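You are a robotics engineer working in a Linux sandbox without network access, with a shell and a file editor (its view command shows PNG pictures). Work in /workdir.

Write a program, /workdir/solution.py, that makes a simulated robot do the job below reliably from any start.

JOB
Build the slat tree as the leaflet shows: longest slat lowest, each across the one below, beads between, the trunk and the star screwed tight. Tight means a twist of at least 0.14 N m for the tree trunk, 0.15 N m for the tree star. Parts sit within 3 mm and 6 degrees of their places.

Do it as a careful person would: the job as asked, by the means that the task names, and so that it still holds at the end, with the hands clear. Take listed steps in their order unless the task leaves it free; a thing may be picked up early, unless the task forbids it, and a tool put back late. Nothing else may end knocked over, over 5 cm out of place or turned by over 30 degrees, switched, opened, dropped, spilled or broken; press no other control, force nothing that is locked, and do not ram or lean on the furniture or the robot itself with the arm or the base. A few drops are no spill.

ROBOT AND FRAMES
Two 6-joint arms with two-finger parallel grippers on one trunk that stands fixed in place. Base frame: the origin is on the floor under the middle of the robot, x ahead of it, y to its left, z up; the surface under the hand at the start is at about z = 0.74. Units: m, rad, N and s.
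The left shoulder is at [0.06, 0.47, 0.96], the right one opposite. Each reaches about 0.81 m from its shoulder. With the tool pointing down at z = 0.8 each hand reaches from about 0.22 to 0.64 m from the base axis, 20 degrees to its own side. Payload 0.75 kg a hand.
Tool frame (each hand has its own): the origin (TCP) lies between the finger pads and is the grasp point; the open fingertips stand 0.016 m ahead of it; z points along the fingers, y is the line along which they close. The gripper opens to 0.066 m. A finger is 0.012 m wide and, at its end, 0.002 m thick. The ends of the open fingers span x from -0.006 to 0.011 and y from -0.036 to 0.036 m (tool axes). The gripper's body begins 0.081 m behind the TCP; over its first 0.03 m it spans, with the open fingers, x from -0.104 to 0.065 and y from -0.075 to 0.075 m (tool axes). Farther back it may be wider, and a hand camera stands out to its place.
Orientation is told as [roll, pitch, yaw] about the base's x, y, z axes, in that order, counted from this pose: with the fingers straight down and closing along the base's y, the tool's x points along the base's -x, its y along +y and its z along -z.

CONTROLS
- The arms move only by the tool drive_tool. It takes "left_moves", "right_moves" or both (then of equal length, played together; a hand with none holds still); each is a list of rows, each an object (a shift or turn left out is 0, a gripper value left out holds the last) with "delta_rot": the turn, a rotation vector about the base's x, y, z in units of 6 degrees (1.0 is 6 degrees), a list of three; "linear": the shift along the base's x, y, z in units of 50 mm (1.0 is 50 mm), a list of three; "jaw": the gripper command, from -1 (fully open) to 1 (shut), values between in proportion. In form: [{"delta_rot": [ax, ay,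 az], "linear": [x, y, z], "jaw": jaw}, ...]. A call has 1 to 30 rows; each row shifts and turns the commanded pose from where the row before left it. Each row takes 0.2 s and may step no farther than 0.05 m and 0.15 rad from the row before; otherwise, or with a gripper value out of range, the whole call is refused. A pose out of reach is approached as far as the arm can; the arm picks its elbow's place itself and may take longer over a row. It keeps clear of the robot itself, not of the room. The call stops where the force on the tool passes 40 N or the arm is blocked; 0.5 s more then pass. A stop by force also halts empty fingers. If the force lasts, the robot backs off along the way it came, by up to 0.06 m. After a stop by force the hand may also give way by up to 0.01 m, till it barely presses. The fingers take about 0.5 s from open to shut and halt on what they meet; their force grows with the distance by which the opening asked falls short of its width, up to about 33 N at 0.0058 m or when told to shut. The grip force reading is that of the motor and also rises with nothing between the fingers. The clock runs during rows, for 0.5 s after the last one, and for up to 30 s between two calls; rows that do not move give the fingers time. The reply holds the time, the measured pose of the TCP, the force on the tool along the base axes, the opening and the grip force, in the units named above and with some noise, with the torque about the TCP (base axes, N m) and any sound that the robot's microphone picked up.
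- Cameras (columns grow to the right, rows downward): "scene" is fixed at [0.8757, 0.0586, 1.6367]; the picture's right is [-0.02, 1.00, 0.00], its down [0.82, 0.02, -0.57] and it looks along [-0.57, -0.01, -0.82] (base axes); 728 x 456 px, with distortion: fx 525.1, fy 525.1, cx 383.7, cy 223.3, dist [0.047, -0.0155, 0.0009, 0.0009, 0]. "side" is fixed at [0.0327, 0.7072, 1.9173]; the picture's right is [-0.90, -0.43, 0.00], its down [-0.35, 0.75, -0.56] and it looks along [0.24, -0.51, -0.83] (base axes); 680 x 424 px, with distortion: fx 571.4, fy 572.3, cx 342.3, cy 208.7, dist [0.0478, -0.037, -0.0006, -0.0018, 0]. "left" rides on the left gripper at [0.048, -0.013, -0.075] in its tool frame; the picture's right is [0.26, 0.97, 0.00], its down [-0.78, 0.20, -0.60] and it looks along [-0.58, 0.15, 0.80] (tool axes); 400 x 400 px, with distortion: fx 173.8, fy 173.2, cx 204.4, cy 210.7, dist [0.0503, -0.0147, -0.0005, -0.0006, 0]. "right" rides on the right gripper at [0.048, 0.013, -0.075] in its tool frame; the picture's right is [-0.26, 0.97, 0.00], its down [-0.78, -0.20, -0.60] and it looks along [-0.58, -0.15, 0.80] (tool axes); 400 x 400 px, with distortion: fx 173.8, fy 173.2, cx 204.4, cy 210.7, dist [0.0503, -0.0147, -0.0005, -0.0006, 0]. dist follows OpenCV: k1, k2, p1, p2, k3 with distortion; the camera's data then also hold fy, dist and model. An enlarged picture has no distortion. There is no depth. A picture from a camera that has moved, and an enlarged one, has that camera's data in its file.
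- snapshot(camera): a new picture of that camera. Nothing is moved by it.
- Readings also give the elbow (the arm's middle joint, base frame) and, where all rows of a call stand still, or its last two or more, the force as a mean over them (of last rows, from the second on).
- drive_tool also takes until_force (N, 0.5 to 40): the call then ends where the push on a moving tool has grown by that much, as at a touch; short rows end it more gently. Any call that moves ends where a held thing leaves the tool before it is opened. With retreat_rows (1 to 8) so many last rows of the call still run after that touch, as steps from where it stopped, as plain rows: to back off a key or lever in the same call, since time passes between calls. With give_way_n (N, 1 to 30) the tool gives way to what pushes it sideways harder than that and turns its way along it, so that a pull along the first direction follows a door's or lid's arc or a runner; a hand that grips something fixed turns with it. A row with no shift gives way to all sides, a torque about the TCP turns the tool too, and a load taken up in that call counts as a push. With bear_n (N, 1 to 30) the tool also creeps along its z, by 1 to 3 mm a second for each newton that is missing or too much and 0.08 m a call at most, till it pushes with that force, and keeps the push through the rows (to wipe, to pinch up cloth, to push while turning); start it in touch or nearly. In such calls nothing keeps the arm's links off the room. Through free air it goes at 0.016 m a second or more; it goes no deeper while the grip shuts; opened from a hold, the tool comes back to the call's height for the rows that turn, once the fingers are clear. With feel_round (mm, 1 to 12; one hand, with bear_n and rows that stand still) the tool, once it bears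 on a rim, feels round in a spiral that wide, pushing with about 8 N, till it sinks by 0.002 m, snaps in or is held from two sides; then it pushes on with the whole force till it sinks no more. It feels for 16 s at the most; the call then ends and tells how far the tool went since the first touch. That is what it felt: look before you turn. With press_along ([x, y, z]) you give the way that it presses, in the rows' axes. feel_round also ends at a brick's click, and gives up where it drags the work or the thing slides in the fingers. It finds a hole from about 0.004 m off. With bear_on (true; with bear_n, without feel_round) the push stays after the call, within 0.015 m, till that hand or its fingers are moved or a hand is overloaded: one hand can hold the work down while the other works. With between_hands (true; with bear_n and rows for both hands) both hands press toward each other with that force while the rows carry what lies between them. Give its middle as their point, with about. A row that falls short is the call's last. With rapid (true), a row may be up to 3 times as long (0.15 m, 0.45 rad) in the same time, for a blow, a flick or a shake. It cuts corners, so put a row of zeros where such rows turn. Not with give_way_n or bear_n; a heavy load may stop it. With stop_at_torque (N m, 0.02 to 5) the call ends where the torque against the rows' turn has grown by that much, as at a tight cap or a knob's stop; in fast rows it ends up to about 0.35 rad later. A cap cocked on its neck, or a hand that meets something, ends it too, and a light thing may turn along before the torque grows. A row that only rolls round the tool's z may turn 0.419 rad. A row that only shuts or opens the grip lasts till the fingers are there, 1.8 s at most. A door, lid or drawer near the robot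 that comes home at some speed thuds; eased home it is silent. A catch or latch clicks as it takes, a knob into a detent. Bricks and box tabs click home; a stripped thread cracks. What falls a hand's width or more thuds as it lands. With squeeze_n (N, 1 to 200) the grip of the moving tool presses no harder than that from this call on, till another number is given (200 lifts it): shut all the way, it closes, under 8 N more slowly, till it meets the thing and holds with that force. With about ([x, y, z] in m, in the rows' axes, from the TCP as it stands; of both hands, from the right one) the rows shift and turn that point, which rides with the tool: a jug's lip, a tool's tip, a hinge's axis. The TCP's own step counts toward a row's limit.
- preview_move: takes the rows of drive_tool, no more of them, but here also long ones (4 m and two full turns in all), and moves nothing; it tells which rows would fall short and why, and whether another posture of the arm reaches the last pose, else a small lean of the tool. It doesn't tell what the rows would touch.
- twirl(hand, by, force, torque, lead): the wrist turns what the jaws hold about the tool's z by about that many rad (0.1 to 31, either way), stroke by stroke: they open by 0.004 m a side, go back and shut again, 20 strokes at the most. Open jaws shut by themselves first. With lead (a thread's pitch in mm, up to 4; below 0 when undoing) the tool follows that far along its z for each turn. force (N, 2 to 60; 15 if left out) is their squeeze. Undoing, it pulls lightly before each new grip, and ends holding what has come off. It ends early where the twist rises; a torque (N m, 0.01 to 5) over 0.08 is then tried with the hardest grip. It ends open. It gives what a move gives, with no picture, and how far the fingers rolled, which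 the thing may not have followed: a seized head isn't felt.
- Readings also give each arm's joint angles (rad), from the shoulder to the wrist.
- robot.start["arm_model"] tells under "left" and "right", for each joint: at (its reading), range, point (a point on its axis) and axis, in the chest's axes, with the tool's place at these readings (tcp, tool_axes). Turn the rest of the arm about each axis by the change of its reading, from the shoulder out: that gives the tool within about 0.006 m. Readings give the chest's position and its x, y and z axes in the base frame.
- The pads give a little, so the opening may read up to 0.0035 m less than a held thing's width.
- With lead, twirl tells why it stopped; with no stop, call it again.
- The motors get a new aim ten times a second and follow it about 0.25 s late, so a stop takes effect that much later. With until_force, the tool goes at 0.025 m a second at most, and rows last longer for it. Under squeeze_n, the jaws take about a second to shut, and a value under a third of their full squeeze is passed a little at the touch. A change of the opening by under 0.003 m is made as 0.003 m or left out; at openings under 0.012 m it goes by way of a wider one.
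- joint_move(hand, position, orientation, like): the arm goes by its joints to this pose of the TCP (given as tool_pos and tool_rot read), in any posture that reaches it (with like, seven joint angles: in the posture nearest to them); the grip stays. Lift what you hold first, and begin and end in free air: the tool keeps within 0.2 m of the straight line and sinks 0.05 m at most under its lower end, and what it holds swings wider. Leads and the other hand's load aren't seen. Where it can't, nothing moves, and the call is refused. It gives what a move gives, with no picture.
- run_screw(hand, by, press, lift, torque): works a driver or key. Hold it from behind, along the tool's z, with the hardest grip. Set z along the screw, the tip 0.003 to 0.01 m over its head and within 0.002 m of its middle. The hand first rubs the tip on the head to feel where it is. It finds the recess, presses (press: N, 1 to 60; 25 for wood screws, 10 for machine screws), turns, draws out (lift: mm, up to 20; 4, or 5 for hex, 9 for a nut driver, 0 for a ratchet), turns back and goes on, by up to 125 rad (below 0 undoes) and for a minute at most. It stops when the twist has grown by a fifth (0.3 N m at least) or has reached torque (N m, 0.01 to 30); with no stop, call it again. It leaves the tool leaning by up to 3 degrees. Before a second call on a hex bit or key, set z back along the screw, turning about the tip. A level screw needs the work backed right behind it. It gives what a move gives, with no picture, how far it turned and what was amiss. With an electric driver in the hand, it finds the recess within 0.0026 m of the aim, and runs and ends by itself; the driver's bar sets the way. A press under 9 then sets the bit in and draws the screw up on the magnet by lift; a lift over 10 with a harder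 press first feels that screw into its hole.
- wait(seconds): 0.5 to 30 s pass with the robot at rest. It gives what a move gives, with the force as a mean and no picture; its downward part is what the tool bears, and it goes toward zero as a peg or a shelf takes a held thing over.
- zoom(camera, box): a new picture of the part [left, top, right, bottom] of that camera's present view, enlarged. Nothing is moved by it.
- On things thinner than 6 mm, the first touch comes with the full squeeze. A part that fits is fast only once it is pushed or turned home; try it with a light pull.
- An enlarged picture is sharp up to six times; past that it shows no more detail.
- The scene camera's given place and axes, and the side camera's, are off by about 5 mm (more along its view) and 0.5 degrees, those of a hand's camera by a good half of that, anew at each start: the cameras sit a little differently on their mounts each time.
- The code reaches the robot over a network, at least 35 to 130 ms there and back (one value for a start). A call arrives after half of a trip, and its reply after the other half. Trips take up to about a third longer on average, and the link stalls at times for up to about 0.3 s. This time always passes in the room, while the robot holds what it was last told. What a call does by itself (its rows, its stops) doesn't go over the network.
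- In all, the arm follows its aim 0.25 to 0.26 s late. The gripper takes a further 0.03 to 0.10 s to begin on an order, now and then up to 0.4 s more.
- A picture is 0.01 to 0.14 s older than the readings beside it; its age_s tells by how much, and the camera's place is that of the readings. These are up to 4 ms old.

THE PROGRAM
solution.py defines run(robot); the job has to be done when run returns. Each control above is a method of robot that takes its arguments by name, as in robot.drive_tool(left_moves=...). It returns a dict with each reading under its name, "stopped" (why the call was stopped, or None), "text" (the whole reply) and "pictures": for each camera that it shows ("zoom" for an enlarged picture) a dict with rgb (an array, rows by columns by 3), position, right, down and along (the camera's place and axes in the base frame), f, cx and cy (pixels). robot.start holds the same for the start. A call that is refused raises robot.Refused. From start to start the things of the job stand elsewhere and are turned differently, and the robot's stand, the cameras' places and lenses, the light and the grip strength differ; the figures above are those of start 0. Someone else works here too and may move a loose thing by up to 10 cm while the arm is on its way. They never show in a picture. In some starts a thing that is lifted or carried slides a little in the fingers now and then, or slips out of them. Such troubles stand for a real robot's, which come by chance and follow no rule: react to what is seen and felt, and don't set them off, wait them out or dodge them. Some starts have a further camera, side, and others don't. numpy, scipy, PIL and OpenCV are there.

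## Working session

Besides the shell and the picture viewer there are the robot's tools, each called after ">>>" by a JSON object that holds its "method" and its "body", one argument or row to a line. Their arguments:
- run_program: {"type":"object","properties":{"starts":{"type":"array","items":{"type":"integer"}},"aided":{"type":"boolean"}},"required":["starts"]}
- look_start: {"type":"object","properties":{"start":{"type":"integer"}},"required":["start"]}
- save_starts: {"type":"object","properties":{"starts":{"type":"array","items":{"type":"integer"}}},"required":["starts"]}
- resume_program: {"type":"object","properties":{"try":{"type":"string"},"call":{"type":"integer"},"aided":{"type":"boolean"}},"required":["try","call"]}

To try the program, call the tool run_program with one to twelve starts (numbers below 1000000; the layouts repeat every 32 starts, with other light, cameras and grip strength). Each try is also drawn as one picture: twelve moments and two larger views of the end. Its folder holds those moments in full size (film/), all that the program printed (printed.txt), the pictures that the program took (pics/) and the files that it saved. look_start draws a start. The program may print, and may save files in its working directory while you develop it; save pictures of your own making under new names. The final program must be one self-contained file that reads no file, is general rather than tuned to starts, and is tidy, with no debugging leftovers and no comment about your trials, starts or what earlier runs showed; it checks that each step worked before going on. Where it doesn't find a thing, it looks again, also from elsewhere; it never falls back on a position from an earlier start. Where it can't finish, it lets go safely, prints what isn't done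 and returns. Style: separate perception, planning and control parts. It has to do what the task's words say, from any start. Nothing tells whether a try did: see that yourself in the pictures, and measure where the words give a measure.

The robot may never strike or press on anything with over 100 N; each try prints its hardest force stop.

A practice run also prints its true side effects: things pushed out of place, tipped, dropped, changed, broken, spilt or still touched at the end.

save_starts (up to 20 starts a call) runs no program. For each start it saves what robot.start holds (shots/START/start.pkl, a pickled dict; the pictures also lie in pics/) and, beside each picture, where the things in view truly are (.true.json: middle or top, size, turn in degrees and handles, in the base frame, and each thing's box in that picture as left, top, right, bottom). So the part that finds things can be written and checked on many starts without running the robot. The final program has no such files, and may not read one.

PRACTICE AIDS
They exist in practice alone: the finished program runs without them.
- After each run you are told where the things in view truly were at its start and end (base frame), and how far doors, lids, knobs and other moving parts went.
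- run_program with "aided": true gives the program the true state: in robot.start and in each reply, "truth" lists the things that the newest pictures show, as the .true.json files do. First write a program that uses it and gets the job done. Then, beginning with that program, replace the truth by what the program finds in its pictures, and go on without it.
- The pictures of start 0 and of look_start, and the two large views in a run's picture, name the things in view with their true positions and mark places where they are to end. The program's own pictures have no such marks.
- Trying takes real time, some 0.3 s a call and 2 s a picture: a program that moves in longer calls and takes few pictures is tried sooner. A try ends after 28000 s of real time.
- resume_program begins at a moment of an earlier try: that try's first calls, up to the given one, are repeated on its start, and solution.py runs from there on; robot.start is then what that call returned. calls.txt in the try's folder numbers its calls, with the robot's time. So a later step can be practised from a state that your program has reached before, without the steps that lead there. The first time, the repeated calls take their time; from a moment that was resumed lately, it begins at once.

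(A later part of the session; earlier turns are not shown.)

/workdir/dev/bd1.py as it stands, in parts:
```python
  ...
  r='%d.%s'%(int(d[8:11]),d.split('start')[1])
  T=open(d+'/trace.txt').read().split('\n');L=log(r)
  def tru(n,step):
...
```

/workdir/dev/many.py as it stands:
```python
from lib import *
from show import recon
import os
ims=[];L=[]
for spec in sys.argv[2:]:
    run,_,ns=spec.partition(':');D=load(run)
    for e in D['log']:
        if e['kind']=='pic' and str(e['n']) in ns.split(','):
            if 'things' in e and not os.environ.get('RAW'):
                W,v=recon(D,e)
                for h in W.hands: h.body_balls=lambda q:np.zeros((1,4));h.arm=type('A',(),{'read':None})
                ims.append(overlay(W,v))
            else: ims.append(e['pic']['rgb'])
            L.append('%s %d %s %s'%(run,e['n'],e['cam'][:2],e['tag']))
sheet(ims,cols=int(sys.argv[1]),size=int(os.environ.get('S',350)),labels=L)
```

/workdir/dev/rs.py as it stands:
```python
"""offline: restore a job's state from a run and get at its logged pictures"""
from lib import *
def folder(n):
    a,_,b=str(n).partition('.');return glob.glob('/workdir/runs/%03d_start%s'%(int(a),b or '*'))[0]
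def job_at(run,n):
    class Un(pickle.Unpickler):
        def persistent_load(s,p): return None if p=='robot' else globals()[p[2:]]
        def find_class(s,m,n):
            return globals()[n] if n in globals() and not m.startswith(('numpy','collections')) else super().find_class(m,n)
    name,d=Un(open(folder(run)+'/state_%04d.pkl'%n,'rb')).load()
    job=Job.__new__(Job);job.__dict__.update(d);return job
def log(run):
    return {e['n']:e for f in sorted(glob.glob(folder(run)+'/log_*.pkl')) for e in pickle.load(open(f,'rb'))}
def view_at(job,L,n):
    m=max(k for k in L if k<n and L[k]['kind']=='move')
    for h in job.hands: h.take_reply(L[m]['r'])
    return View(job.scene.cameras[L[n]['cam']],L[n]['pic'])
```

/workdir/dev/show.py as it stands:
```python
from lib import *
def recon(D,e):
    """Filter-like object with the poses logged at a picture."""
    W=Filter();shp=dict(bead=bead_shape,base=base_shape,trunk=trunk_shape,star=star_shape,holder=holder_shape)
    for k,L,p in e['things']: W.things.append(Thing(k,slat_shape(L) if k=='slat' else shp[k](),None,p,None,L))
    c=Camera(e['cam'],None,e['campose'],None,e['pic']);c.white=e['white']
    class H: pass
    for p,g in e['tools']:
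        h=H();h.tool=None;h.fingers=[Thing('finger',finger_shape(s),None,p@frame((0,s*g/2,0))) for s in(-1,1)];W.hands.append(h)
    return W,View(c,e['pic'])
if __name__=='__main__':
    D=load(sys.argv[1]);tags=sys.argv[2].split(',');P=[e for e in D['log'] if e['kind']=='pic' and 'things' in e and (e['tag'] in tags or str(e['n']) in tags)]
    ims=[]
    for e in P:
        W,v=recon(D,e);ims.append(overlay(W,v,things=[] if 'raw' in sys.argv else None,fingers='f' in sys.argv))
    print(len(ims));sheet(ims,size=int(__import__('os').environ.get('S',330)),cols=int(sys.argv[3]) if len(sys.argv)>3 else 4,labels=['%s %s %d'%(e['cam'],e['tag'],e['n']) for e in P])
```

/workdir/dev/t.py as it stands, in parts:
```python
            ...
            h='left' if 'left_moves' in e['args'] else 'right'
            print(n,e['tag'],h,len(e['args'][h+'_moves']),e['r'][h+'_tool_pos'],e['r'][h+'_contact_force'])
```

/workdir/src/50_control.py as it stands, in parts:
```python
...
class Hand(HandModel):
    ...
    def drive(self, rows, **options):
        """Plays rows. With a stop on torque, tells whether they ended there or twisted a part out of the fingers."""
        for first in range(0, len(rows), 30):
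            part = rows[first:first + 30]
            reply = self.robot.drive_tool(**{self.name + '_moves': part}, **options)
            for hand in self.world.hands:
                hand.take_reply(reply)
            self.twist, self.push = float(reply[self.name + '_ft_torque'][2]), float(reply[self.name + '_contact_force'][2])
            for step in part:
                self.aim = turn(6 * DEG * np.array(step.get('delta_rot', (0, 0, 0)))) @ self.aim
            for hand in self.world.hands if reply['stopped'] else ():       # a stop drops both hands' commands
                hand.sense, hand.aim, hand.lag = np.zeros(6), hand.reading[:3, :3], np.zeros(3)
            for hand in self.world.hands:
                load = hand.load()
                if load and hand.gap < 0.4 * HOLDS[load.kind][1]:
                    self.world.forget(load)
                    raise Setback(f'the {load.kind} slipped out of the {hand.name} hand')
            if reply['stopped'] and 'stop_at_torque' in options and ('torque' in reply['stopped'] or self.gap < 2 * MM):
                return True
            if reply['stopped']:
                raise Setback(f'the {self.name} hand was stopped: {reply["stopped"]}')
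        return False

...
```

```bash
cd /workdir; cat src/36_scene.py
```

```text
# ======================================================================================
# Perception, 3: finding the kit's parts
# ======================================================================================

SHAPES = {'bead': bead_shape, 'base': base_shape, 'trunk': trunk_shape, 'star': star_shape, 'holder': holder_shape}
ZONE = np.array([[0.13, -0.42], [0.80, 0.42]])      # the part of the room that is searched
MOUNTING = spread(5, 0.5, 8, 0.5)                   # of a fixed camera
ON_TABLE = spread(3, 5, 0.1, 0.05)
IN_POCKET = spread(1.5, 15, 0.3, 0.7)
ON_PIN = spread(0.3, 10, 1.5, 0.7)
ASTRAY = spread(3, 12, 1, 1)
SLID = np.r_[np.array([3, 0.3, 3]) * MM, np.array([0.5, 8.0, 0.5]) * DEG]       # between the pads, in tool axes
WRENCHED = np.r_[np.array([9, 1, 9]) * MM, np.array([4, 24, 3]) * DEG]
# A part that lies on its side, its underside facing along x.
ON_SIDE = {'bead': frame((BEAD_HEIGHT / 2, 0, BEAD_RADIUS), turn_y(-90 * DEG)),
           'trunk': frame((93 * MM, 0, 15 * MM), turn_y(-94 * DEG)),
           'star': frame((33 * MM, 0, 11 * MM), turn_y(-95 * DEG) @ turn_z(90 * DEG))}


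class Blob:
    """A patch of one colour, laid on a level: its middle, length, width and direction."""

    def __init__(self, view, contour, z):
        pixels = contour[:, 0].astype(float)
        middle, sides, angle = cv2.minAreaRect(view.on_level(pixels, z)[:, :2].astype(np.float32) / MM)
        self.middle = np.array(middle) * MM
        ray = np.r_[self.middle, z] - view.camera.place()
        self.pixel = norm(ray) / view.lens.focal[0]
        self.length, self.width = max(sides) * MM + self.pixel, min(sides) * MM + self.pixel
        self.yaw = angle * DEG + (np.pi / 2 if sides[1] > sides[0] else 0)
        self.smear = ray[:2] / max(-ray[2], 0.01)     # how far a unit of height is thrown along the level
        self.whole = view.lens.shows(pixels, 2).all()

    def smear_along(self, yaw):
        return abs(self.smear @ [np.cos(yaw), np.sin(yaw)])


def blobs(view, mask, z):
    contours = cv2.findContours(mask.astype(np.uint8), cv2.RETR_EXTERNAL, cv2.CHAIN_APPROX_SIMPLE)[0]
    found = [Blob(view, contour, z) for contour in contours if len(contour) >= 3]
    return [blob for blob in found if blob.whole and norm(blob.smear) < 2
            and (blob.middle > ZONE[0]).all() and (blob.middle < ZONE[1]).all()]


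def resting(place, yaw=0.0, rise=0.0):
    return frame((place[0], place[1], TABLE_Z + rise), turn_z(yaw))


def slat_guesses(view, free):
    for blob in blobs(view, (view.maps['green'] > 0.45) & free, TABLE_Z + SLAT_HEIGHT / 2):
        length = blob.length - 0.7 * SLAT_HEIGHT * blob.smear_along(blob.yaw)
        width = blob.width - SLAT_HEIGHT * blob.smear_along(blob.yaw + np.pi / 2)
        if abs(width - SLAT_WIDTH) < 9 * MM:
            yield [(resting(blob.middle, blob.yaw), ON_TABLE, size) for size in SLAT_LENGTHS
                   if abs(size - 4 * MM - length) < 8 * MM + 0.06 * size]


def bead_guesses(view, free):
    for blob in blobs(view, (view.maps['red'] > 0.5) & free, TABLE_Z + BEAD_HEIGHT / 2):
        if 12 * MM < blob.width < 27 * MM and 16 * MM < blob.length < (27 + 18 * norm(blob.smear)) * MM:
            yield [(resting(blob.middle), ON_TABLE, 0)] + [
                (resting(blob.middle - 3 * MM * blob.smear, yaw) @ ON_SIDE['bead'], spread(3, 15, 0.1), 0) for yaw in np.arange(6) * 30 * DEG]


def base_guesses(view, free):
    """The stone has no colour of its own, so each brass speck is tried as its stud."""
    red, green, blue = np.moveaxis(np.log(view.smooth + 6), -1, 0)
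    brass = np.where(red > green - 0.02, np.minimum(green - blue, 3 * (2 * green - red - blue) + 0.2), 0)
    for blob in blobs(view, (brass > 0.2) & free, TABLE_Z + (BASE_HEIGHT + STUD_TOP) / 2):
        if 3 * MM < blob.width < 13 * MM and blob.length < (14 + 15 * norm(blob.smear)) * MM:
            around = np.r_[blob.middle, TABLE_Z + BASE_HEIGHT] + rings([(35 * MM, 0)], 16)
            if view.paint('stone', view.pixels(around)).mean() > 0.5:
                yield [(resting(blob.middle), ON_TABLE, 0)]


def holder_guesses(view, free):
    """The trunk and the star cut the board's picture, so it is sought as a rectangle, not as a patch."""
    step = 4 * MM
    grid = np.stack(np.meshgrid(*[np.arange(*ends, step) for ends in ZONE.T], indexing='ij'), -1)
    pixels = view.pixels(np.dstack([grid, np.full(grid.shape[:2], TABLE_Z + 10 * MM)]))
    wood = view.paint('wood', pixels) * view.lens.shows(pixels) * sample(free.astype(np.float32), pixels)
    offsets, yaws = np.stack(np.meshgrid(*[np.arange(-26, 27) * step] * 2, indexing='ij'), -1), np.arange(0, np.pi, 6 * DEG)
    scores = []
    for yaw in yaws:
        outside = (np.abs(offsets @ turn_z(yaw)[:2, :2]) - [75 * MM, 30 * MM]).max(-1)
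        core, ring = outside < 0, (outside > 8 * MM) & (outside < 22 * MM)
        scores.append(cv2.filter2D(wood, -1, (core / core.sum() - 2 * ring / ring.sum()).astype(np.float32)))
    k, i, j = np.unravel_index(np.argmax(scores), np.shape(scores))
    if scores[k][i, j] > 0.25:
        yield [(resting(grid[i, j], yaws[k]), spread(5, 5, 0.1, 0.05), 0)]


def best_by_colour(view, pieces, pose, reach, span):
    """Shifts a pose within a reach and turns it within a span, till its solids lie best on their colours."""
    steps = np.arange(-reach, reach + 1 * MM, 4 * MM)
    places = pose[:3, 3] + np.stack(np.meshgrid(steps, steps, [0]), -1).reshape(-1, 3)
    yaws = np.arange(0, span, 5 * DEG)
    scores = np.zeros((len(yaws), len(places)))
    blur = 2.5 * MM * view.lens.focal[0] / norm(pose[:3, 3] - view.camera.place())
    for solid, solid_pose in pieces:
        corners = solid.coarse[np.linspace(0, len(solid.coarse) - 1, 8).astype(int)]
        points = carry(solid_pose, solid.middle + 0.7 * (corners - solid.middle)) - pose[:3, 3]
        paint = cv2.GaussianBlur(view.maps[solid.paint], (0, 0), blur)
        for k, yaw in enumerate(yaws):
            scores[k] += sample(paint, view.pixels(places[:, None] + points @ turn_z(yaw).T)).sum(1)
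    k, i = np.unravel_index(scores.argmax(), scores.shape)
    return frame(places[i], turn_z(yaws[k]) @ pose[:3, :3])


def stray_guesses(view, free, kind):
    """The star or the trunk out of its pocket, standing or lying where there is yellow."""
    solids = [piece for piece in SHAPES[kind]() if isinstance(piece, Solid)]
    for attitude, height in ((np.eye(4), solids[-1].middle[2]), (ON_SIDE[kind], 7 * MM)):
        for blob in blobs(view, (view.maps['yellow'] > 0.4) & free, TABLE_Z + height):
            if (18 * MM < blob.width < 65 * MM and 35 * MM < blob.length < 0.12) if kind == 'star' else blob.length > 8 * blob.width > 0.02:
                middle = resting(blob.middle)
                best = best_by_colour(view, [(solid, middle @ attitude) for solid in solids], middle, 36 * MM, 2 * np.pi)
                yield [(best @ attitude, ASTRAY, 0)]


class Scene:
    """What is known of the room, and the means to learn more from the cameras."""

    def __init__(self, robot, world):
        self.robot, self.world, self.footprints, self.clutter = robot, world, {}, np.zeros((0, 4))
        self.cameras = {hand.name: hand.camera for hand in world.hands}
        self.fixed = [name for name in robot.start['pictures'] if name not in self.cameras]
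        for name in self.fixed:
            picture = robot.start['pictures'][name]
            deviations = spread(0.5, 0.1, 8, 0.05) if name == 'scene' else 1.5 * MOUNTING
            self.cameras[name] = world.enter(Camera(name, world.allot(deviations), given_pose(picture), None, picture))

    def release(self):
        """From afar a camera's errors can't be told from the parts' looks, so the scene camera is first taken as given."""
        self.world.shake(self.cameras['scene'], MOUNTING)
        for camera in (self.cameras[name] for name in self.fixed if name != 'scene'):
            self.world.loosen(camera, 1.5 * MOUNTING)
        for thing in self.world.things:
            self.world.loosen(thing, spread(0.5, 0.3))

    def marks(self):
        """Points of the table on which parts have lain; with too few, also a patch under the hands."""
        marks = list(self.footprints.values())
        return np.vstack(marks if len(marks) > 3 else marks + [[(0.35, -0.2), (0.35, 0.2), (0.42, 0)]])

    def all(self, kind):
        return [thing for thing in self.world.things if thing.kind == kind]

    def loose(self, kind, length=0.0):
        """The things of a kind that lie about, the best confirmed first."""
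        return sorted((thing for thing in self.all(kind) if thing.length == length and thing.parent is None),
                      key=lambda thing: -thing.credit)

    def snapshot(self, name):
        return View(self.cameras[name], self.robot.snapshot(camera=name)['pictures'][name])

    def close_up(self, name, point, radius):
        """An enlarged view of a ball, or None where that camera doesn't face it."""
        camera = self.cameras[name]
        seen = carry(inverse(camera.pose()), point)
        middle = camera.lens.pixels(seen)
        if seen[2] < 0.03 or not camera.lens.shows(middle, 8):
            return None
        half = max(radius * camera.lens.focal[0] * norm(seen) / seen[2] ** 2, camera.lens.size.max() / 16)
        box = np.clip([middle - half, middle + half], 0, camera.lens.size).ravel()
        return View(camera, self.robot.zoom(camera=name, box=box.tolist())['pictures']['zoom'])

    def study(self, view):
        """Fits what is known to a view and tells how well each thing showed. If most are amiss, it may be the camera."""
        def count(sightings):
            known = [sighting for thing, sighting in sightings.items() if thing.parent is None and len(thing.witnesses) > 1]
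            return sum(sighting.seen for sighting in known), sum(sighting.missing for sighting in known)

        for thing in self.world.things:
            self.world.loosen(thing, spread(0.05, 0.03))
        before = self.world.state()
        sightings = self.world.update(view, self.world.things)
        seen, missing = count(sightings)
        if missing > max(seen, 2):
            after, carrier = self.world.state(), view.camera.parent
            self.world.restore(before)
            columns = carrier.parent.columns if carrier else view.camera.columns
            self.world.covariance[columns, columns] += (ArmNode.SPREAD / 2 if carrier else MOUNTING) ** 2
            again = self.world.update(view, self.world.things)
            if count(again)[0] > max(seen + 1, 2 * count(again)[1]):
                return again
            self.world.restore(after)
        return sightings

    def refit(self, views, sightings, thing, slack):
        """Gives slack to a thing that is amiss in a view, and keeps the outcome if the views together gain by it."""
        family, state = self.world.family(thing), self.world.state()
        before = {view: [sightings[view][member] for member in family] for view in views}
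        amiss = [view for view in views if sightings[view][thing].amiss or verdict(before[view]) < 0]
        if amiss:
            self.world.loosen(thing, slack)
            after = {view: self.world.update(view, family) for view in amiss + [view for view in views if view not in amiss]}
            gain = sum(after[view][member].merit - sightings[view][member].merit for view in views for member in family)
            if gain > 11 and any(convincing(before[view], after[view].values()) for view in amiss):
                for view in views:
                    sightings[view].update(after[view])
            else:
                self.world.restore(state)

    def measure(self, views, *wanted):
        """Studies views of one moment. Gives a verdict on each thing with what rides on it; one that bears it out will do.

        A camera's own hand's load, and wanted things with all that they are joined to, get slack if they are amiss.
        """
        views, roots = [view for view in views if view], [thing.root() for thing in wanted]
        sightings = {view: self.study(view) for view in views}
        for thing, sighting in (item for view in views for item in sightings[view].items()):
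            thing.absences = 0 if sighting.seen else thing.absences + (sighting.points >= 15 and sighting.share < 0.25)
        for thing in self.world.things:
            if thing.root() in roots or (thing.held() and any(thing.parent is view.camera.parent for view in views)):
                for slack in [SLID / 3, SLID, WRENCHED] if thing.held() else [ON_PIN] if thing.mounted() else [spread(5, 5)]:
                    self.refit(views, sightings, thing, slack)
        verdicts = {thing: [0] + [verdict(sightings[view][member] for member in self.world.family(thing)) for view in views]
                    for thing in self.world.things}
        return {thing: max(values) or min(values) for thing, values in verdicts.items()}

    def close_ups(self, names, point, radius):
        """Enlarged views from the cameras whose way to a point isn't barred by an arm."""
        around = point + rings([(radius / 3, -radius / 3), (radius / 3, radius / 3)], 4)
        return [self.close_up(name, point, radius) for name in names if self.world.behind_arms(self.cameras[name], around).mean() <= 0.5]

    def watch(self, names, point, radius, *wanted):
        return self.measure(self.close_ups(names, point, radius), *wanted)

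    def relocate(self, view, thing, reach):
        """Seeks a thing, with all that rides on it, at any heading within some reach. Tells whether it is there."""
        family, state = self.world.family(thing), self.world.state()
        pieces = [(solid, member.pose()) for member in family for solid in member.solids if solid.paint != 'stone']
        self.world.reset(thing, best_by_colour(view, pieces, thing.local, reach, np.pi), None, ON_TABLE)
        found = verdict(self.world.update(view, family).values()) > 0
        if not found:
            self.world.restore(state)
        return found

    def choose_pose(self, views, thing, changes):
        """Makes that one of several changes to a thing's pose which the views bear out best; in doubt, the first."""
        def merit(local):
            thing.local = local
            return max(25, sum(self.world.trial(view, thing)[0].merit for view in views if view))

        thing.local = max([thing.local @ change for change in changes], key=merit)

    def lengthen(self, view, slat):
        """A shadow can feign a slat's end. So one that is amiss is taken for longer if it then shows well from end to end."""
        def fit(length, local):
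            slat.reshape(slat_shape(length), length)
            slat.local = local
            return self.world.trial(view, slat)[0]

        own = slat.length, slat.local
        longer = [(length, slat.local @ frame((side * (length - slat.length) / 2, 0, 0)))
                  for length in SLAT_LENGTHS if length > slat.length for side in (-1, 1)]
        for option in longer:
            sighting = fit(*option)
            if sighting.ends == 2 and not sighting.amiss and sighting.share > 0.8:
                return self.world.loosen(slat, ON_TABLE)
        fit(*own)

    def trace_slats(self, views, base):
        """Measures the tree. A slat that doesn't show where it was may have been spun, and is tried at all headings."""
        verdicts = self.measure(views, base)
        spun = [part for part in self.world.family(base) if part.kind == 'slat' and verdicts[part] < 0]
        for slat in spun + spun[:-1]:
            self.world.loosen(slat, spread(0, 5))
            self.choose_pose(views, slat, [frame(axes=turn_z(yaw)) for yaw in np.arange(12) * 15 * DEG])
        return self.measure(views, base) if spun else verdicts

    def trace_rod(self, names, trunk):
        """Finds how far the trunk has slid down in the fingers, which only views from the side can tell."""
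        views = self.close_ups(names, trunk.above(COLLAR_HEIGHT), 70 * MM)
        self.world.loosen(trunk, np.r_[12 * MM * np.abs(trunk.local[:3, 2]), 0, 0, 0])
        self.choose_pose(views, trunk, [frame((0, 0, -slide * MM)) for slide in (0, 10, 20, 30)])
        self.measure(views, trunk)

    def take_stock(self, view):
        """Drops loose things that a view doesn't bear out, and adds those that it shows anew."""
        sightings = self.study(view)
        for thing, sighting in sightings.items():
            if sighting.seen and sighting.amiss and thing.kind == 'slat' and thing.parent is None:
                self.lengthen(view, thing)
            if sighting.seen:
                thing.credit = min(thing.credit + 1, 3)
                thing.witnesses.add(view.camera)
                if len(thing.witnesses) > 1 and thing.parent is None:
                    self.footprints[thing] = thing.balls()[:, :2]
            elif sighting.missing:
                gone = sighting.share < 0.25 and view.camera in thing.witnesses
                thing.credit -= 2 if gone or len(thing.witnesses) < 2 else 0.5
            if thing.credit <= 0 and thing.parent is None and len(self.world.family(thing)) == 1:
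                self.world.forget(thing)
        free = self.unexplained(view, [thing for thing, sighting in sightings.items() if not sighting.missing])
        for kind, guesses in (('holder', holder_guesses), ('base', base_guesses), ('slat', slat_guesses), ('bead', bead_guesses)):
            if kind in ('slat', 'bead') or not any(thing.credit > 1 for thing in self.all(kind)):
                for options in guesses(view, free):
                    self.adopt(view, kind, options, least=0.55 if kind == 'holder' else 0.7)
        for holder in self.loose('holder')[:1]:
            for kind, seat in (('star', STAR_SEAT), ('trunk', TRUNK_SEAT)):
                pockets = [(holder.pose() @ frame((side * POCKET_OFFSET, 0, seat)), IN_POCKET, 0) for side in (-1, 1)]
                if not self.all(kind) and not self.adopt(view, kind, pockets, least=0.55) and holder.credit > 2:
                    any(self.adopt(view, kind, options) for options in stray_guesses(view, free, kind))

    def note_clutter(self, view):
        """Keeps, as balls on the table, whatever has a colour and is no part of the kit."""
        grid = np.stack(np.meshgrid(*[np.arange(*ends, 8 * MM) for ends in ZONE.T], [TABLE_Z + 8 * MM]), -1).reshape(-1, 3)
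        pixels = view.pixels(grid)
        colours = sample(view.smooth, pixels)
        strange = sample(self.unexplained(view, self.world.things).astype(np.float32), pixels) > 0.9
        strange &= view.lens.shows(pixels) & (np.ptp(colours, axis=1) > 0.3 * colours.max(1) + 8)
        self.clutter = np.c_[grid[strange], np.full(strange.sum(), 8 * MM)]

    @staticmethod
    def unexplained(view, things):
        mask = np.ones(view.rgb.shape[:2], np.uint8)
        for thing in things:
            for solid in thing.solids:
                seen = carry(inverse(view.camera.pose()) @ thing.pose(), solid.coarse)
                if seen[:, 2].min() > 0.02:
                    cv2.fillConvexPoly(mask, cv2.convexHull(view.lens.pixels(seen).round().astype(np.int32)), 0)
        return cv2.erode(mask, np.ones((5, 5), np.uint8)) > 0

    def add(self, view, kind, parent, pose, deviations, length):
        shape = slat_shape(length) if kind == 'slat' else SHAPES[kind]()
        thing = self.world.enter(Thing(kind, shape, self.world.allot(np.zeros(6)), pose, parent, length))
        if parent is None:
            self.world.sight(thing, view.camera)
        self.world.loosen(thing, deviations)
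        return thing

    def adopt(self, view, kind, options, parent=None, least=0.7):
        """Tries guesses at one thing, each a pose, its spread and a length. Keeps and gives the best, if any fits."""
        best = None
        for pose, deviations, length in options:
            thing = self.add(view, kind, parent, pose, deviations, length)
            sighting, thing.local = self.world.trial(view, thing)
            share = sighting.share - 0.08 * thing.lying()
            if sighting.points >= 12 and share > least and (kind != 'slat' or thing.mounted() or sighting.ends == 2):
                best, least = (thing.local, deviations, length), share
            self.world.forget(thing)
            if least > 0.92:
                break
        if best is None:
            return None
        thing = self.add(view, kind, parent, *best)
        thing.witnesses.add(view.camera)
        self.world.update(view, [thing])
        return thing
```

```bash
cd /workdir/dev; S=500 python many.py 3 46.258:418,424,445,447,452,454,456,475,477
```

```text
(no output)
```

View /workdir/dev/a.png

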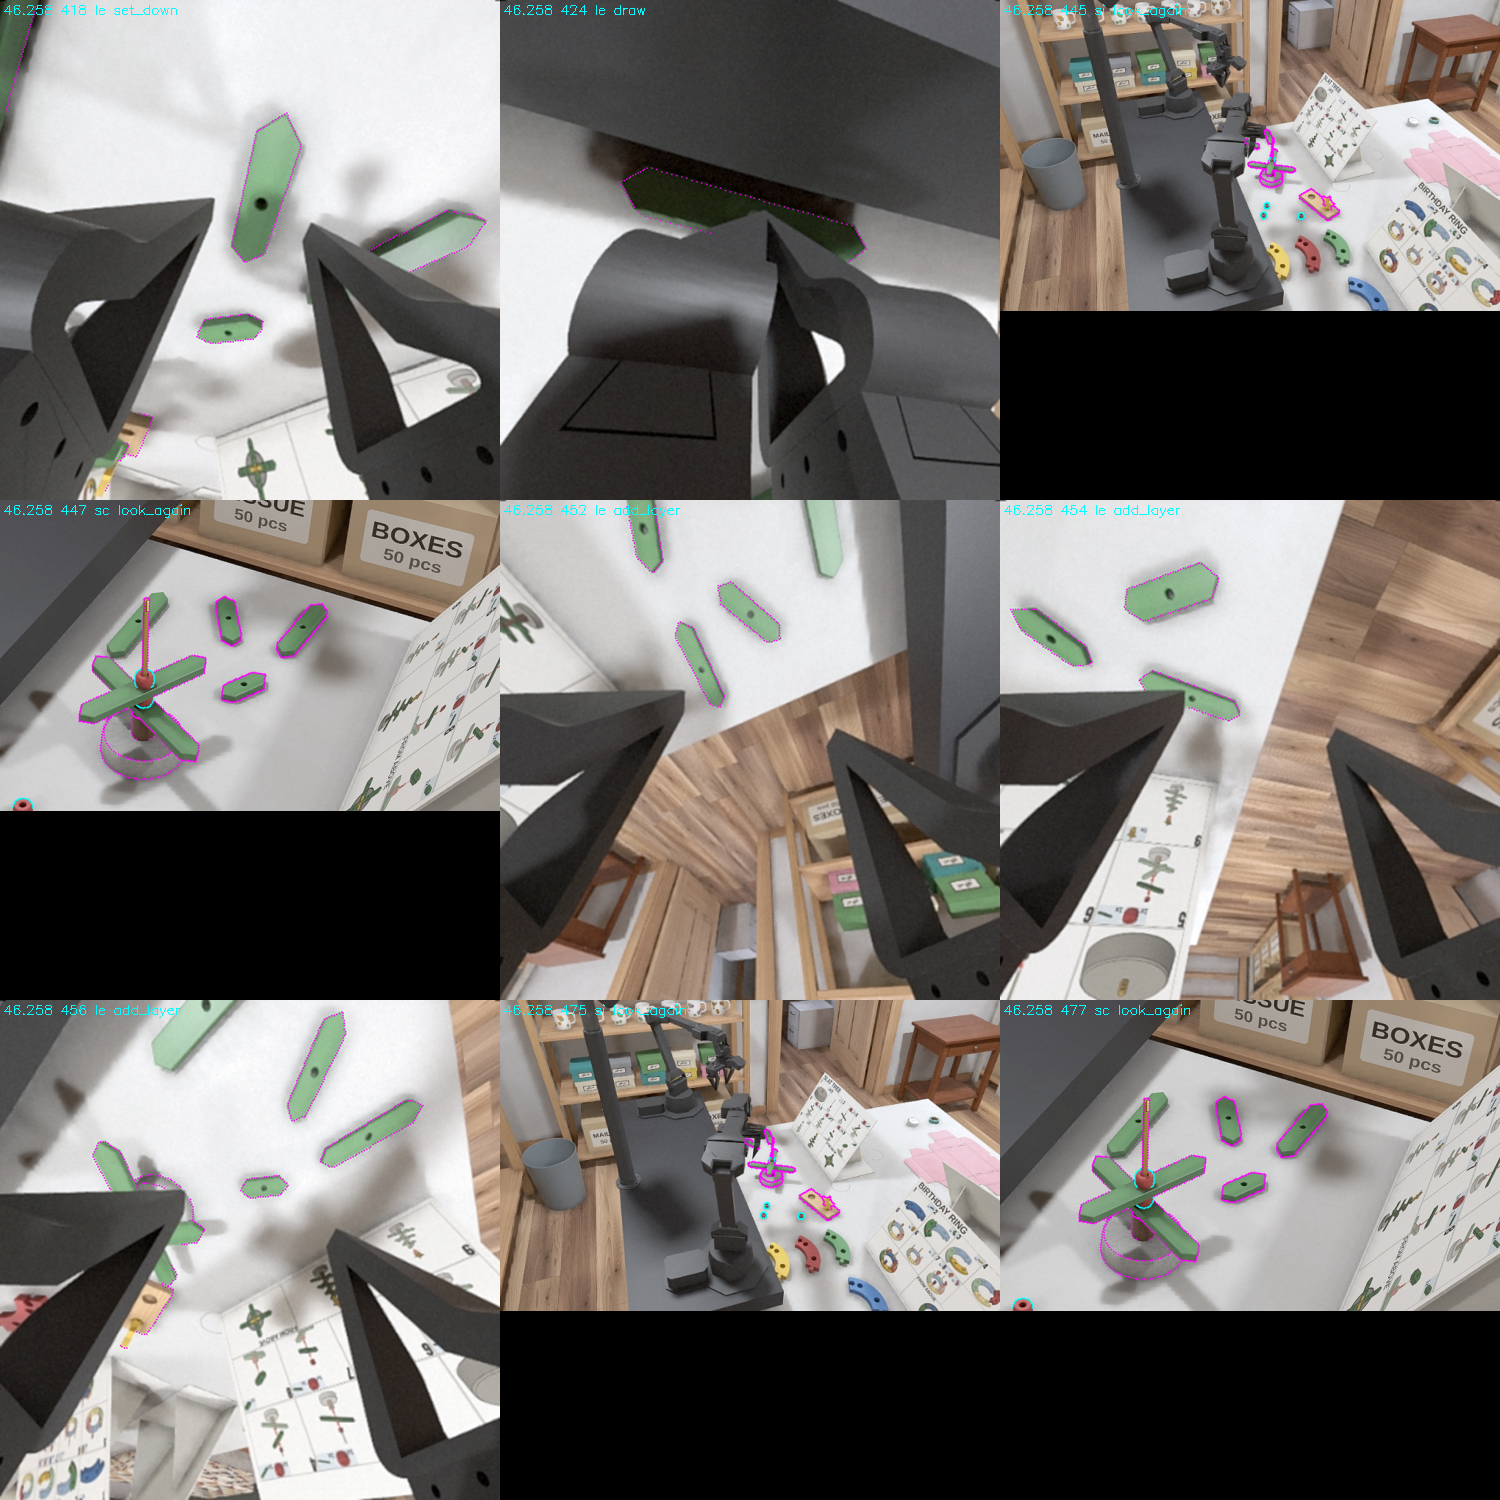

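```bash
cd /workdir/dev; grep -l " draw G" ../runs/0[34]*/trace.txt | tr '\n' ' '; cat > dr1.py <<'EOF'
from rs import *
import sys
for d in sorted(glob.glob('../runs/0[34]*/trace.txt')):
    T=open(d).read().split('\n');r='%d.%s'%(int(d[8:11]),d.split('start')[1].split('/')[0])
    ns=[(int(l.split()[0]),l.split(None,2)[2]) for l in T if l.split()[2:3]==['draw']]
    if not ns or not glob.glob(d.replace('trace.txt','log_*')): continue
    L=log(r)
    for n,l in ns:
        print(r,l);h='left' if 'left' in l else 'right'
        for m in range(n+5,n+20):
            e=L[m]
            if e['kind']=='move' and e['tag']=='draw' and h+'_moves' in e['args']:
                R=e['r'];print('  ',m,np.round(np.array(R[h+'_tool_pos'])*1000),R[h+'_contact_force'],len(e['args'][h+'_moves']),R['stopped'] and 'STOP')
EOF
python dr1.py; sed -n 1,150p ../src/50_control.py
```

```text
../runs/032_start130/trace.txt ../runs/037_start162/trace.txt ../runs/041_start194/trace.txt ../runs/043_start226/trace.txt ../runs/046_start258/trace.txt 32.130 draw G(left slat140 lean-43 off0 c0.00)
   429 [206. 150. 778.] [1.0, -1.3, 2.7] 7 None
   430 [199. 152. 772.] [0.6, 0.0, 3.3] 6 None
   431 [197. 152. 767.] [0.8, -0.4, 2.2] 4 None
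   432 [196. 153. 763.] [-1.1, 2.5, 4.9] 5 None
   433 [197. 153. 762.] [-2.8, 5.5, 14.7] 4 None
   434 [200. 151. 762.] [-8.9, 7.1, 17.1] 9 None
   435 [214. 149. 762.] [-9.6, 4.1, 13.9] 9 None
   436 [231. 148. 762.] [-7.6, 4.6, 15.9] 9 None
   437 [244. 147. 762.] [-7.6, 2.5, 15.4] 9 None
   438 [258. 147. 762.] [-10.8, 5.1, 17.3] 9 None
   439 [258. 146. 762.] [6.9, -4.2, 7.2] 6 None
   440 [254. 149. 799.] [1.6, -0.6, -6.2] 7 None
37.162 draw G(left slat140 lean-43 off0 c0.00)
   442 [206. 152. 778.] [1.3, -0.9, 2.8] 7 None
   443 [200. 151. 772.] [1.7, 0.1, 2.6] 6 None
   444 [197. 151. 767.] [2.0, -1.6, 2.7] 5 None
   445 [196. 152. 762.] [1.2, 1.8, 7.3] 5 None
   446 [196. 152. 762.] [-2.3, 7.4, 17.6] 5 None
   447 [199. 150. 762.] [-10.3, 5.9, 17.4] 9 None
   448 [211. 147. 761.] [-10.5, 4.1, 18.2] 9 None
   449 [227. 146. 761.] [-10.3, 4.7, 15.0] 9 None
   450 [242. 146. 761.] [-10.4, 4.3, 16.8] 9 None
   451 [257. 145. 762.] [-9.6, 4.3, 16.3] 9 None
   452 [256. 145. 762.] [6.9, -4.8, 7.4] 6 None
   453 [251. 149. 797.] [1.2, -0.6, -5.9] 7 None
41.194 draw G(left slat140 lean-43 off0 c0.00)
   424 [205. 152. 777.] [2.2, -0.8, 3.6] 8 None
   425 [200. 151. 771.] [1.3, -0.7, 3.0] 6 None
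   426 [197. 151. 768.] [0.9, -0.4, 3.1] 4 None
   427 [196. 151. 763.] [2.0, 0.9, 6.6] 5 None
   428 [198. 152. 762.] [-0.6, 4.6, 13.5] 4 None
   429 [201. 151. 762.] [-8.0, 6.1, 12.7] 9 None
   430 [213. 149. 762.] [-10.5, 5.4, 15.1] 9 None
   431 [233. 150. 762.] [-6.4, 3.6, 12.1] 9 None
   432 [246. 148. 762.] [-7.7, 3.1, 13.5] 9 None
   433 [257. 148. 762.] [-11.2, 6.2, 16.0] 9 None
   434 [256. 147. 763.] [9.4, -3.7, 7.9] 6 None
   435 [252. 150. 798.] [1.3, -0.2, -4.4] 7 None
43.226 draw G(left slat140 lean-43 off0 c0.00)
   510 [205. 151. 777.] [0.5, -0.8, 2.5] 7 None
   511 [200. 153. 771.] [0.7, -1.0, 2.9] 6 None
   512 [197. 152. 767.] [1.0, 0.6, 2.1] 4 None
   513 [196. 152. 763.] [1.2, 0.8, 4.5] 5 None
   514 [197. 152. 762.] [-1.7, 4.5, 15.7] 4 None
   515 [199. 151. 761.] [-10.0, 6.0, 16.2] 9 None
   516 [214. 149. 761.] [-8.5, 3.5, 13.3] 9 None
   517 [232. 149. 762.] [-7.3, 3.8, 15.5] 9 None
   518 [246. 148. 762.] [-8.4, 4.3, 13.0] 9 None
   519 [254. 147. 763.] [2.1, -1.2, 1.5] 9 STOP
46.258 draw G(left slat140 lean-43 off0 c0.00)
   425 [205. 152. 778.] [2.0, -0.8, 2.2] 7 None
   426 [200. 152. 772.] [0.6, 0.0, 3.4] 6 None
   427 [197. 152. 767.] [1.7, -1.1, 3.1] 5 None
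   428 [196. 152. 764.] [0.2, 4.4, 11.3] 5 None
   429 [206. 153. 762.] [-5.2, 4.0, 7.7] 9 None
   430 [206. 153. 762.] [-5.8, 6.5, 17.7] 4 None
   431 [214. 149. 761.] [-8.4, 5.8, 16.4] 9 None
   432 [231. 148. 762.] [-7.4, 3.2, 15.7] 9 None
   433 [245. 148. 762.] [-7.8, 3.8, 15.6] 9 None
   434 [245. 147. 763.] [1.4, -1.3, 0.2] 9 STOP


# ======================================================================================
# Control, 1: one arm
# ======================================================================================


class Setback(Exception):
    """Something didn't go as planned. The job looks again and repeats the step."""


def line(start, end, step):
    """Poses on the straight way between two, without the first, at most a step apart."""
    shift, rotation = end[:3, 3] - start[:3, 3], turn_vector(end[:3, :3] @ start[:3, :3].T)
    count = int(max(1, np.ceil(norm(shift) / step), np.ceil(norm(rotation) / (4 * step))))
    return [frame(start[:3, 3] + k / count * shift, turn(k / count * rotation) @ start[:3, :3]) for k in range(1, count + 1)]


def row(start, end):
    return {'linear': ((end[:3, 3] - start[:3, 3]) / (50 * MM)).tolist(),
            'delta_rot': (turn_vector(end[:3, :3] @ start[:3, :3].T) / (6 * DEG)).tolist()}


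STILL = {'linear': [0.0, 0.0, 0.0]}


class Hand(HandModel):
    """Moves one arm. A joint that turns back is first led across the dead band of its friction."""

    SAG = np.array([0, -15, -10, 0, 4, 0]) / 1000
    DRAG = np.array([2.2, 12, 9, 3.5, 5, 2]) / 1000

    def __init__(self, robot, world, name):
        super().__init__(world, name, robot.start)
        self.robot, self.sense = robot, np.zeros(6)
        self.aim = POINTING_DOWN        # the commanded axes
        self.lag = np.zeros(3)          # how far the command lies beyond what the tool presses on
        self.way_out, self.opening = [], FULL_GAP
        self.twist = self.push = 0.0

    def drive(self, rows, **options):
        """Plays rows. With a stop on torque, tells whether they ended there or twisted a part out of the fingers."""
        for first in range(0, len(rows), 30):
            part = rows[first:first + 30]
            reply = self.robot.drive_tool(**{self.name + '_moves': part}, **options)
            for hand in self.world.hands:
                hand.take_reply(reply)
            self.twist, self.push = float(reply[self.name + '_ft_torque'][2]), float(reply[self.name + '_contact_force'][2])
            for step in part:
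                self.aim = turn(6 * DEG * np.array(step.get('delta_rot', (0, 0, 0)))) @ self.aim
            for hand in self.world.hands if reply['stopped'] else ():       # a stop drops both hands' commands
                hand.sense, hand.aim, hand.lag = np.zeros(6), hand.reading[:3, :3], np.zeros(3)
            for hand in self.world.hands:
                load = hand.load()
                if load and hand.gap < 0.4 * HOLDS[load.kind][1]:
                    self.world.forget(load)
                    raise Setback(f'the {load.kind} slipped out of the {hand.name} hand')
            if reply['stopped'] and 'stop_at_torque' in options and ('torque' in reply['stopped'] or self.gap < 2 * MM):
                return True
            if reply['stopped']:
                raise Setback(f'the {self.name} hand was stopped: {reply["stopped"]}')
        return False

    def command(self, q=None):
        """The pose that has to be commanded for the joints to rest at some readings, or where they are."""
        return self.chain.pose((self.arm.read if q is None else q) + self.SAG + self.DRAG * self.sense)

    def follow(self, path):
        """Takes the joints through a list of readings."""
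        rows, last, command = [], self.arm.read, self.command()
        for q in path:
            self.sense, last = np.clip(self.sense + (q - last) / 0.0005, -1, 1), q
            for pose in line(command, self.command(q), 0.036):
                rows.append(row(command, pose))
                command = pose
        self.drive(rows + [STILL] * 2)

    def slide(self, *poses, step=10 * MM):
        ends = (self.pose(),) + poses
        self.follow([self.joints_for(pose) for a, b in zip(ends, poses) for pose in line(a, b, step)])

    def swing(self, stops):
        path = []
        for a, b in zip([self.arm.read] + stops, stops):
            count = int(np.ceil(np.abs((b - a) / [0.08, 0.08, 0.08, 0.12, 0.12, 0.12]).max())) + 2
            path += [a + (b - a) * (1 - np.cos(k / count * np.pi)) / 2 for k in range(1, count + 1)]
        self.follow(path)

    def nudge(self, shift, step=2.5 * MM):
        """A short straight shift. Only the waist is led, since the other joints keep their sense."""
        across = level(self.arm.read[0] + np.pi / 2)
        sideways, lead = shift @ across, np.zeros(3)
        if abs(sideways) < 0.3 * MM:
            shift = shift - sideways * across
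        else:
            lead = (np.sign(sideways) - self.sense[0]) * self.DRAG[0] * self.distance(self.tool.place()) * across
            self.sense[0] = np.sign(sideways)
        count, before = int(np.ceil(norm(shift) / step + 1e-6)), self.arm.read
        self.drive([row(np.eye(4), frame(shift / count + (k == 0) * lead)) for k in range(count)] + [STILL] * 2)
        moved = self.arm.read - before
        self.sense[1:] = np.where(np.abs(moved) > 0.004, np.sign(moved), self.sense)[1:]

    def miss(self, pose, point):
        """How far a point that rides with the tool is from where a pose of the tool would have it."""
        return carry(pose, point) - carry(self.pose(), point)

    def sink(self, pose, point=(0, 0, PAD)):
        """Nudges down to a pose, again where friction holds the arm short of its height, but not against a stop."""
        for _ in range(3):
            if self.push < 16:
                self.nudge(self.miss(pose, point))
            if self.miss(pose, point)[2] > -1.5 * MM:
                break

    def press(self, shift):
        """Moves the command on against what the tool may touch; the soft joints make that a push."""
        before = self.tool.place()
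        self.lag = self.lag + shift
        self.nudge(shift)
        self.lag = self.lag - (self.tool.place() - before)

    def bear(self, depth, slope=0.0):
        """Presses down, and by the slope forward, with the command about so far below the tool."""
        way = slope * unit(self.pose()[:3, 2] * (1, 1, 0)) - UP
        for _ in range(3):
            if abs(depth + self.lag[2]) > 3 * MM:
                self.press(min(depth + self.lag[2], 12 * MM) * way)

    def ease(self):
        lag, self.lag = self.lag, np.zeros(3)
        if norm(lag) > 2 * MM:
            self.nudge(-lag, 5 * MM)

    def grip(self, gap, **options):
        self.drive([{'jaw': float(np.clip(1 - 2 * gap / FULL_GAP, -1, 1))}], **options)

    def holds(self, width, squeeze=200):
        """Shuts the fingers and tells whether they met something of that width."""
        self.grip(0, squeeze_n=squeeze)
        return max(width - 5 * MM, 0.4 * width) < self.gap < width + 2.5 * MM

    def roll(self, angle, step=0.4, **options):
        """Turns the last joint alone; positive is clockwise as the hand sees it."""
        if norm(turn_vector(self.aim @ self.reading[:3, :3].T)) > 5 * DEG:
            self.aim = self.command()[:3, :3]
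        count, before = int(np.ceil(abs(angle) / step)), self.arm.read[5]
        stopped = self.drive([{'delta_rot': (self.aim[:, 2] * angle / count / (6 * DEG)).tolist()}] * count + [STILL], **options)
        self.way_out = [pose @ frame(axes=turn_z(self.arm.read[5] - before)) for pose in self.way_out]
        return stopped
```

```bash
cd /workdir/dev; cat ../src/40_space.py; ls ../runs/046_start258/state_04*; ls ../runs/043_start226/state_0[45]*
```

```text
# ======================================================================================
# Planning, 1: clearances and routes
# ======================================================================================

TRAVEL_ROOM = 18 * MM


def strain(q):
    """How awkward a posture is; infinite near a joint's end, the arm's full stretch or a straight wrist."""
    if q[1] > -0.13 or not 0.38 < q[2] < 2.4 or not 0.25 < q[4] < 2.1 or np.abs(q).max() > 2.95:
        return np.inf
    return 25 * max(0, q[1] + 0.17) + 2 * max(0, 0.75 - q[2]) + 2 * max(0, 0.6 - q[4]) + 0.25 * abs(q[3]) + 0.08 * abs(q[5])


def level(yaw):
    return np.array([np.cos(yaw), np.sin(yaw), 0.0])


def far_side(marks, y):
    """How far out the table is known to be free; the leaflet may stand a little askew."""
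    return (marks[:, 0] - 0.14 * np.abs(y[:, None] - marks[:, 1])).max(1)


def clearances(balls, others):
    """Each ball's distance from the nearest of some others."""
    return (cdist(balls[:, :3], others[:, :3]) - others[:, 3]).min(1) - balls[:, 3]


class Body:
    """An arm with its fingers at some opening and perhaps a load, as balls."""

    def __init__(self, hand, gap, load=None, grip=None):
        self.hand, self.load = hand, load
        fingers = np.repeat(FINGER_BALLS + (0, gap / 2, 0, 0), 2, axis=0)
        fingers[::2, 1] *= -1
        self.riders = fingers[::-1]
        if load is not None:
            self.riders = np.vstack([self.riders, carry_balls(grip, balls_of(load.kind, load.length))])

    @classmethod
    def of(cls, hand):
        load = hand.load()
        return cls(hand, hand.gap, load, load and load.local)

    def balls(self, q):
        arm = self.hand.body_balls(q) + (0, 0, 0, 4 * MM)
        return np.vstack([arm, carry_balls(self.hand.arm.true_pose(q), self.riders)])


class Space:
    """The room as one body may use it. Past the farthest parts stands the leaflet, which leans back."""

    def __init__(self, scene, body, spared=(), rivals=None, travelling=False):
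        """Fingertips and load may touch the spared things. Rivals are balls of the other arm."""
        self.body, self.hand, self.marks, self.rivals = body, body.hand, scene.marks(), rivals
        self.travelling = travelling
        pieces = [(None, DECK.planes)]
        for thing in scene.world.things:
            if thing is not body.load and thing.parent not in [hand.tool for hand in scene.world.hands]:
                pieces += [(thing, solid.planes @ inverse(thing.pose())) for solid in thing.solids]
        self.planes = np.concatenate([planes for _, planes in pieces])
        self.starts = np.cumsum([0] + [len(planes) for _, planes in pieces[:-1]])
        count = len(body.balls(self.hand.arm.read))
        self.first_load = count - len(body.riders) + 2 * len(FINGER_BALLS)
        self.spared = np.outer(np.arange(count) >= self.first_load - 20, [thing in spared for thing, _ in pieces])

    @classmethod
    def for_travel(cls, scene, hand):
        other = hand.other()
        return cls(scene, Body.of(hand), rivals=Body.of(other).balls(other.arm.read), travelling=True)

    def gaps(self, q):
        """Each ball's distance from the nearest obstacle."""
        balls = self.body.balls(q)
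        x, y, z, radii = balls.T
        things = np.maximum.reduceat(balls[:, :3] @ self.planes[:, :3].T + self.planes[:, 3], self.starts, axis=1)
        wall = far_side(self.marks, y) + 0.055 + 0.45 * (z - TABLE_Z)
        floor = z - TABLE_Z + (-12 * MM if self.travelling else 8 * MM)
        if not self.travelling:
            floor[self.first_load:] = np.inf
        gaps = np.minimum(np.where(self.spared, np.inf, things).min(1), np.minimum(wall - x, floor))
        if self.rivals is not None:
            gaps = np.minimum(gaps, clearances(balls, self.rivals) + radii)
        if self.travelling and self.body.load is not None:     # a load is kept over the table
            k = self.first_load
            gaps[k] = min(gaps[k], x[k] + radii[k] + 2 * TRAVEL_ROOM - self.marks[:, 0].min())
        return gaps - radii

    def costs(self, poses):
        """Costs of a row of tool poses, as far as they are within reach and touch nothing."""
        costs, last = [], None
        for pose in poses:
            q = self.hand.joints_for(pose)
            if strain(q) == np.inf or (last is not None and np.abs(q - last).max() > 0.9):
                break
            room, last = self.gaps(q).min(), q
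            if room < 2 * MM:
                break
            costs.append(strain(q) + max(0.0, 1 - room / (10 * MM)))
        return costs

    def cost(self, poses):
        costs = self.costs(poses)
        return max(costs) if len(costs) == len(poses) else np.inf


class Router:
    """Finds a way through free air as straight legs in joint space, by a lazy graph search."""

    LEVERS = np.array([0.6, 0.6, 0.5, 0.25, 0.25, 0.12])

    def __init__(self, scene, hand, goal, room):
        self.hand, self.ends, self.room, self.random = hand, [hand.arm.read, goal], room, scene.world.random
        self.space = Space.for_travel(scene, hand)
        self.limits = [(self.space.body.balls(q)[:, :3], self.space.gaps(q) - 2 * MM) for q in self.ends]

    def free(self, q):
        """Near either end a ball may have as little room as it has there."""
        centres = self.space.body.balls(q)[:, :3]
        needed = [gaps + 0.1 * (self.room >= TRAVEL_ROOM) * np.linalg.norm(centres - there, axis=1) for there, gaps in self.limits]
        return (self.space.gaps(q) >= np.minimum(np.minimum(*needed), self.room)).all()

    def free_leg(self, a, b):
        count = int(np.abs(b - a) @ self.LEVERS / (15 * MM)) + 2
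        return all(self.free(a + (b - a) * k / count) for k in self.random.permutation(np.arange(1, count)))

    def stops(self):
        stops = []
        for q in self.ends:
            pose = self.hand.arm.true_pose(q)
            stops += [self.hand.arm.joints_for(shifted(pose, rise * UP - back * level(q[0])))
                      for rise in (0.05, 0.12, 0.2, 0.28) for back in (0, 0.06, 0.14)]
            stops += [self.hand.arm.joints_for(shifted(pose, 0.012 * UP + 0.08 * level(k * np.pi / 4))) for k in range(8)]
            stops += [self.hand.arm.joints_for(frame(pose[:3, 3] + shift, turn_z(yaw) @ pose[:3, :3]))
                      for *shift, yaw in self.random.normal((0, 0, 0.05, 0), (0.05, 0.07, 0.04, 0.4), (40, 4))]
        for share in self.random.random(80):
            blend = (1 - share) * self.ends[0] + share * self.ends[1]
            stops.append(blend + self.random.normal((0, -0.35, 0.1, 0, 0, 0), (0.3, 0.3, 0.35, 0.5, 0.4, 0.5)))
        return [q for q in stops if strain(q) < np.inf and self.free(q)]

    def route(self):
        """The stops on the way, with the goal, or None."""
        if clearances(self.space.body.balls(self.ends[1]), self.space.rivals).min() < -5 * MM:
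            return None
        if self.free_leg(*self.ends):
            return self.ends[1:]
        stops, checked = np.array(self.ends + self.stops()), set()
        lengths = cdist(stops * self.LEVERS, stops * self.LEVERS) + 0.1
        lengths[0, 1] = lengths[1, 0] = np.inf
        while True:
            distances, before = dijkstra(lengths, indices=1, return_predecessors=True)
            if distances[0] == np.inf:
                return None
            way = [0]
            while way[-1] != 1:
                way.append(before[way[-1]])
            for a, b in zip(way, way[1:]):
                if (a, b) not in checked and not self.free_leg(stops[a], stops[b]):
                    lengths[a, b] = lengths[b, a] = np.inf
                    break
                checked.add((a, b))
            else:
                return list(stops[way[1:]])
../runs/046_start258/state_0434.pkl
../runs/046_start258/state_0449.pkl
../runs/046_start258/state_0467.pkl
../runs/046_start258/state_0479.pkl
../runs/046_start258/state_0497.pkl
../runs/043_start226/state_0421.pkl
../runs/043_start226/state_0464.pkl
../runs/043_start226/state_0477.pkl
../runs/043_start226/state_0519.pkl
../runs/043_start226/state_0533.pkl
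../runs/043_start226/state_0577.pkl
```

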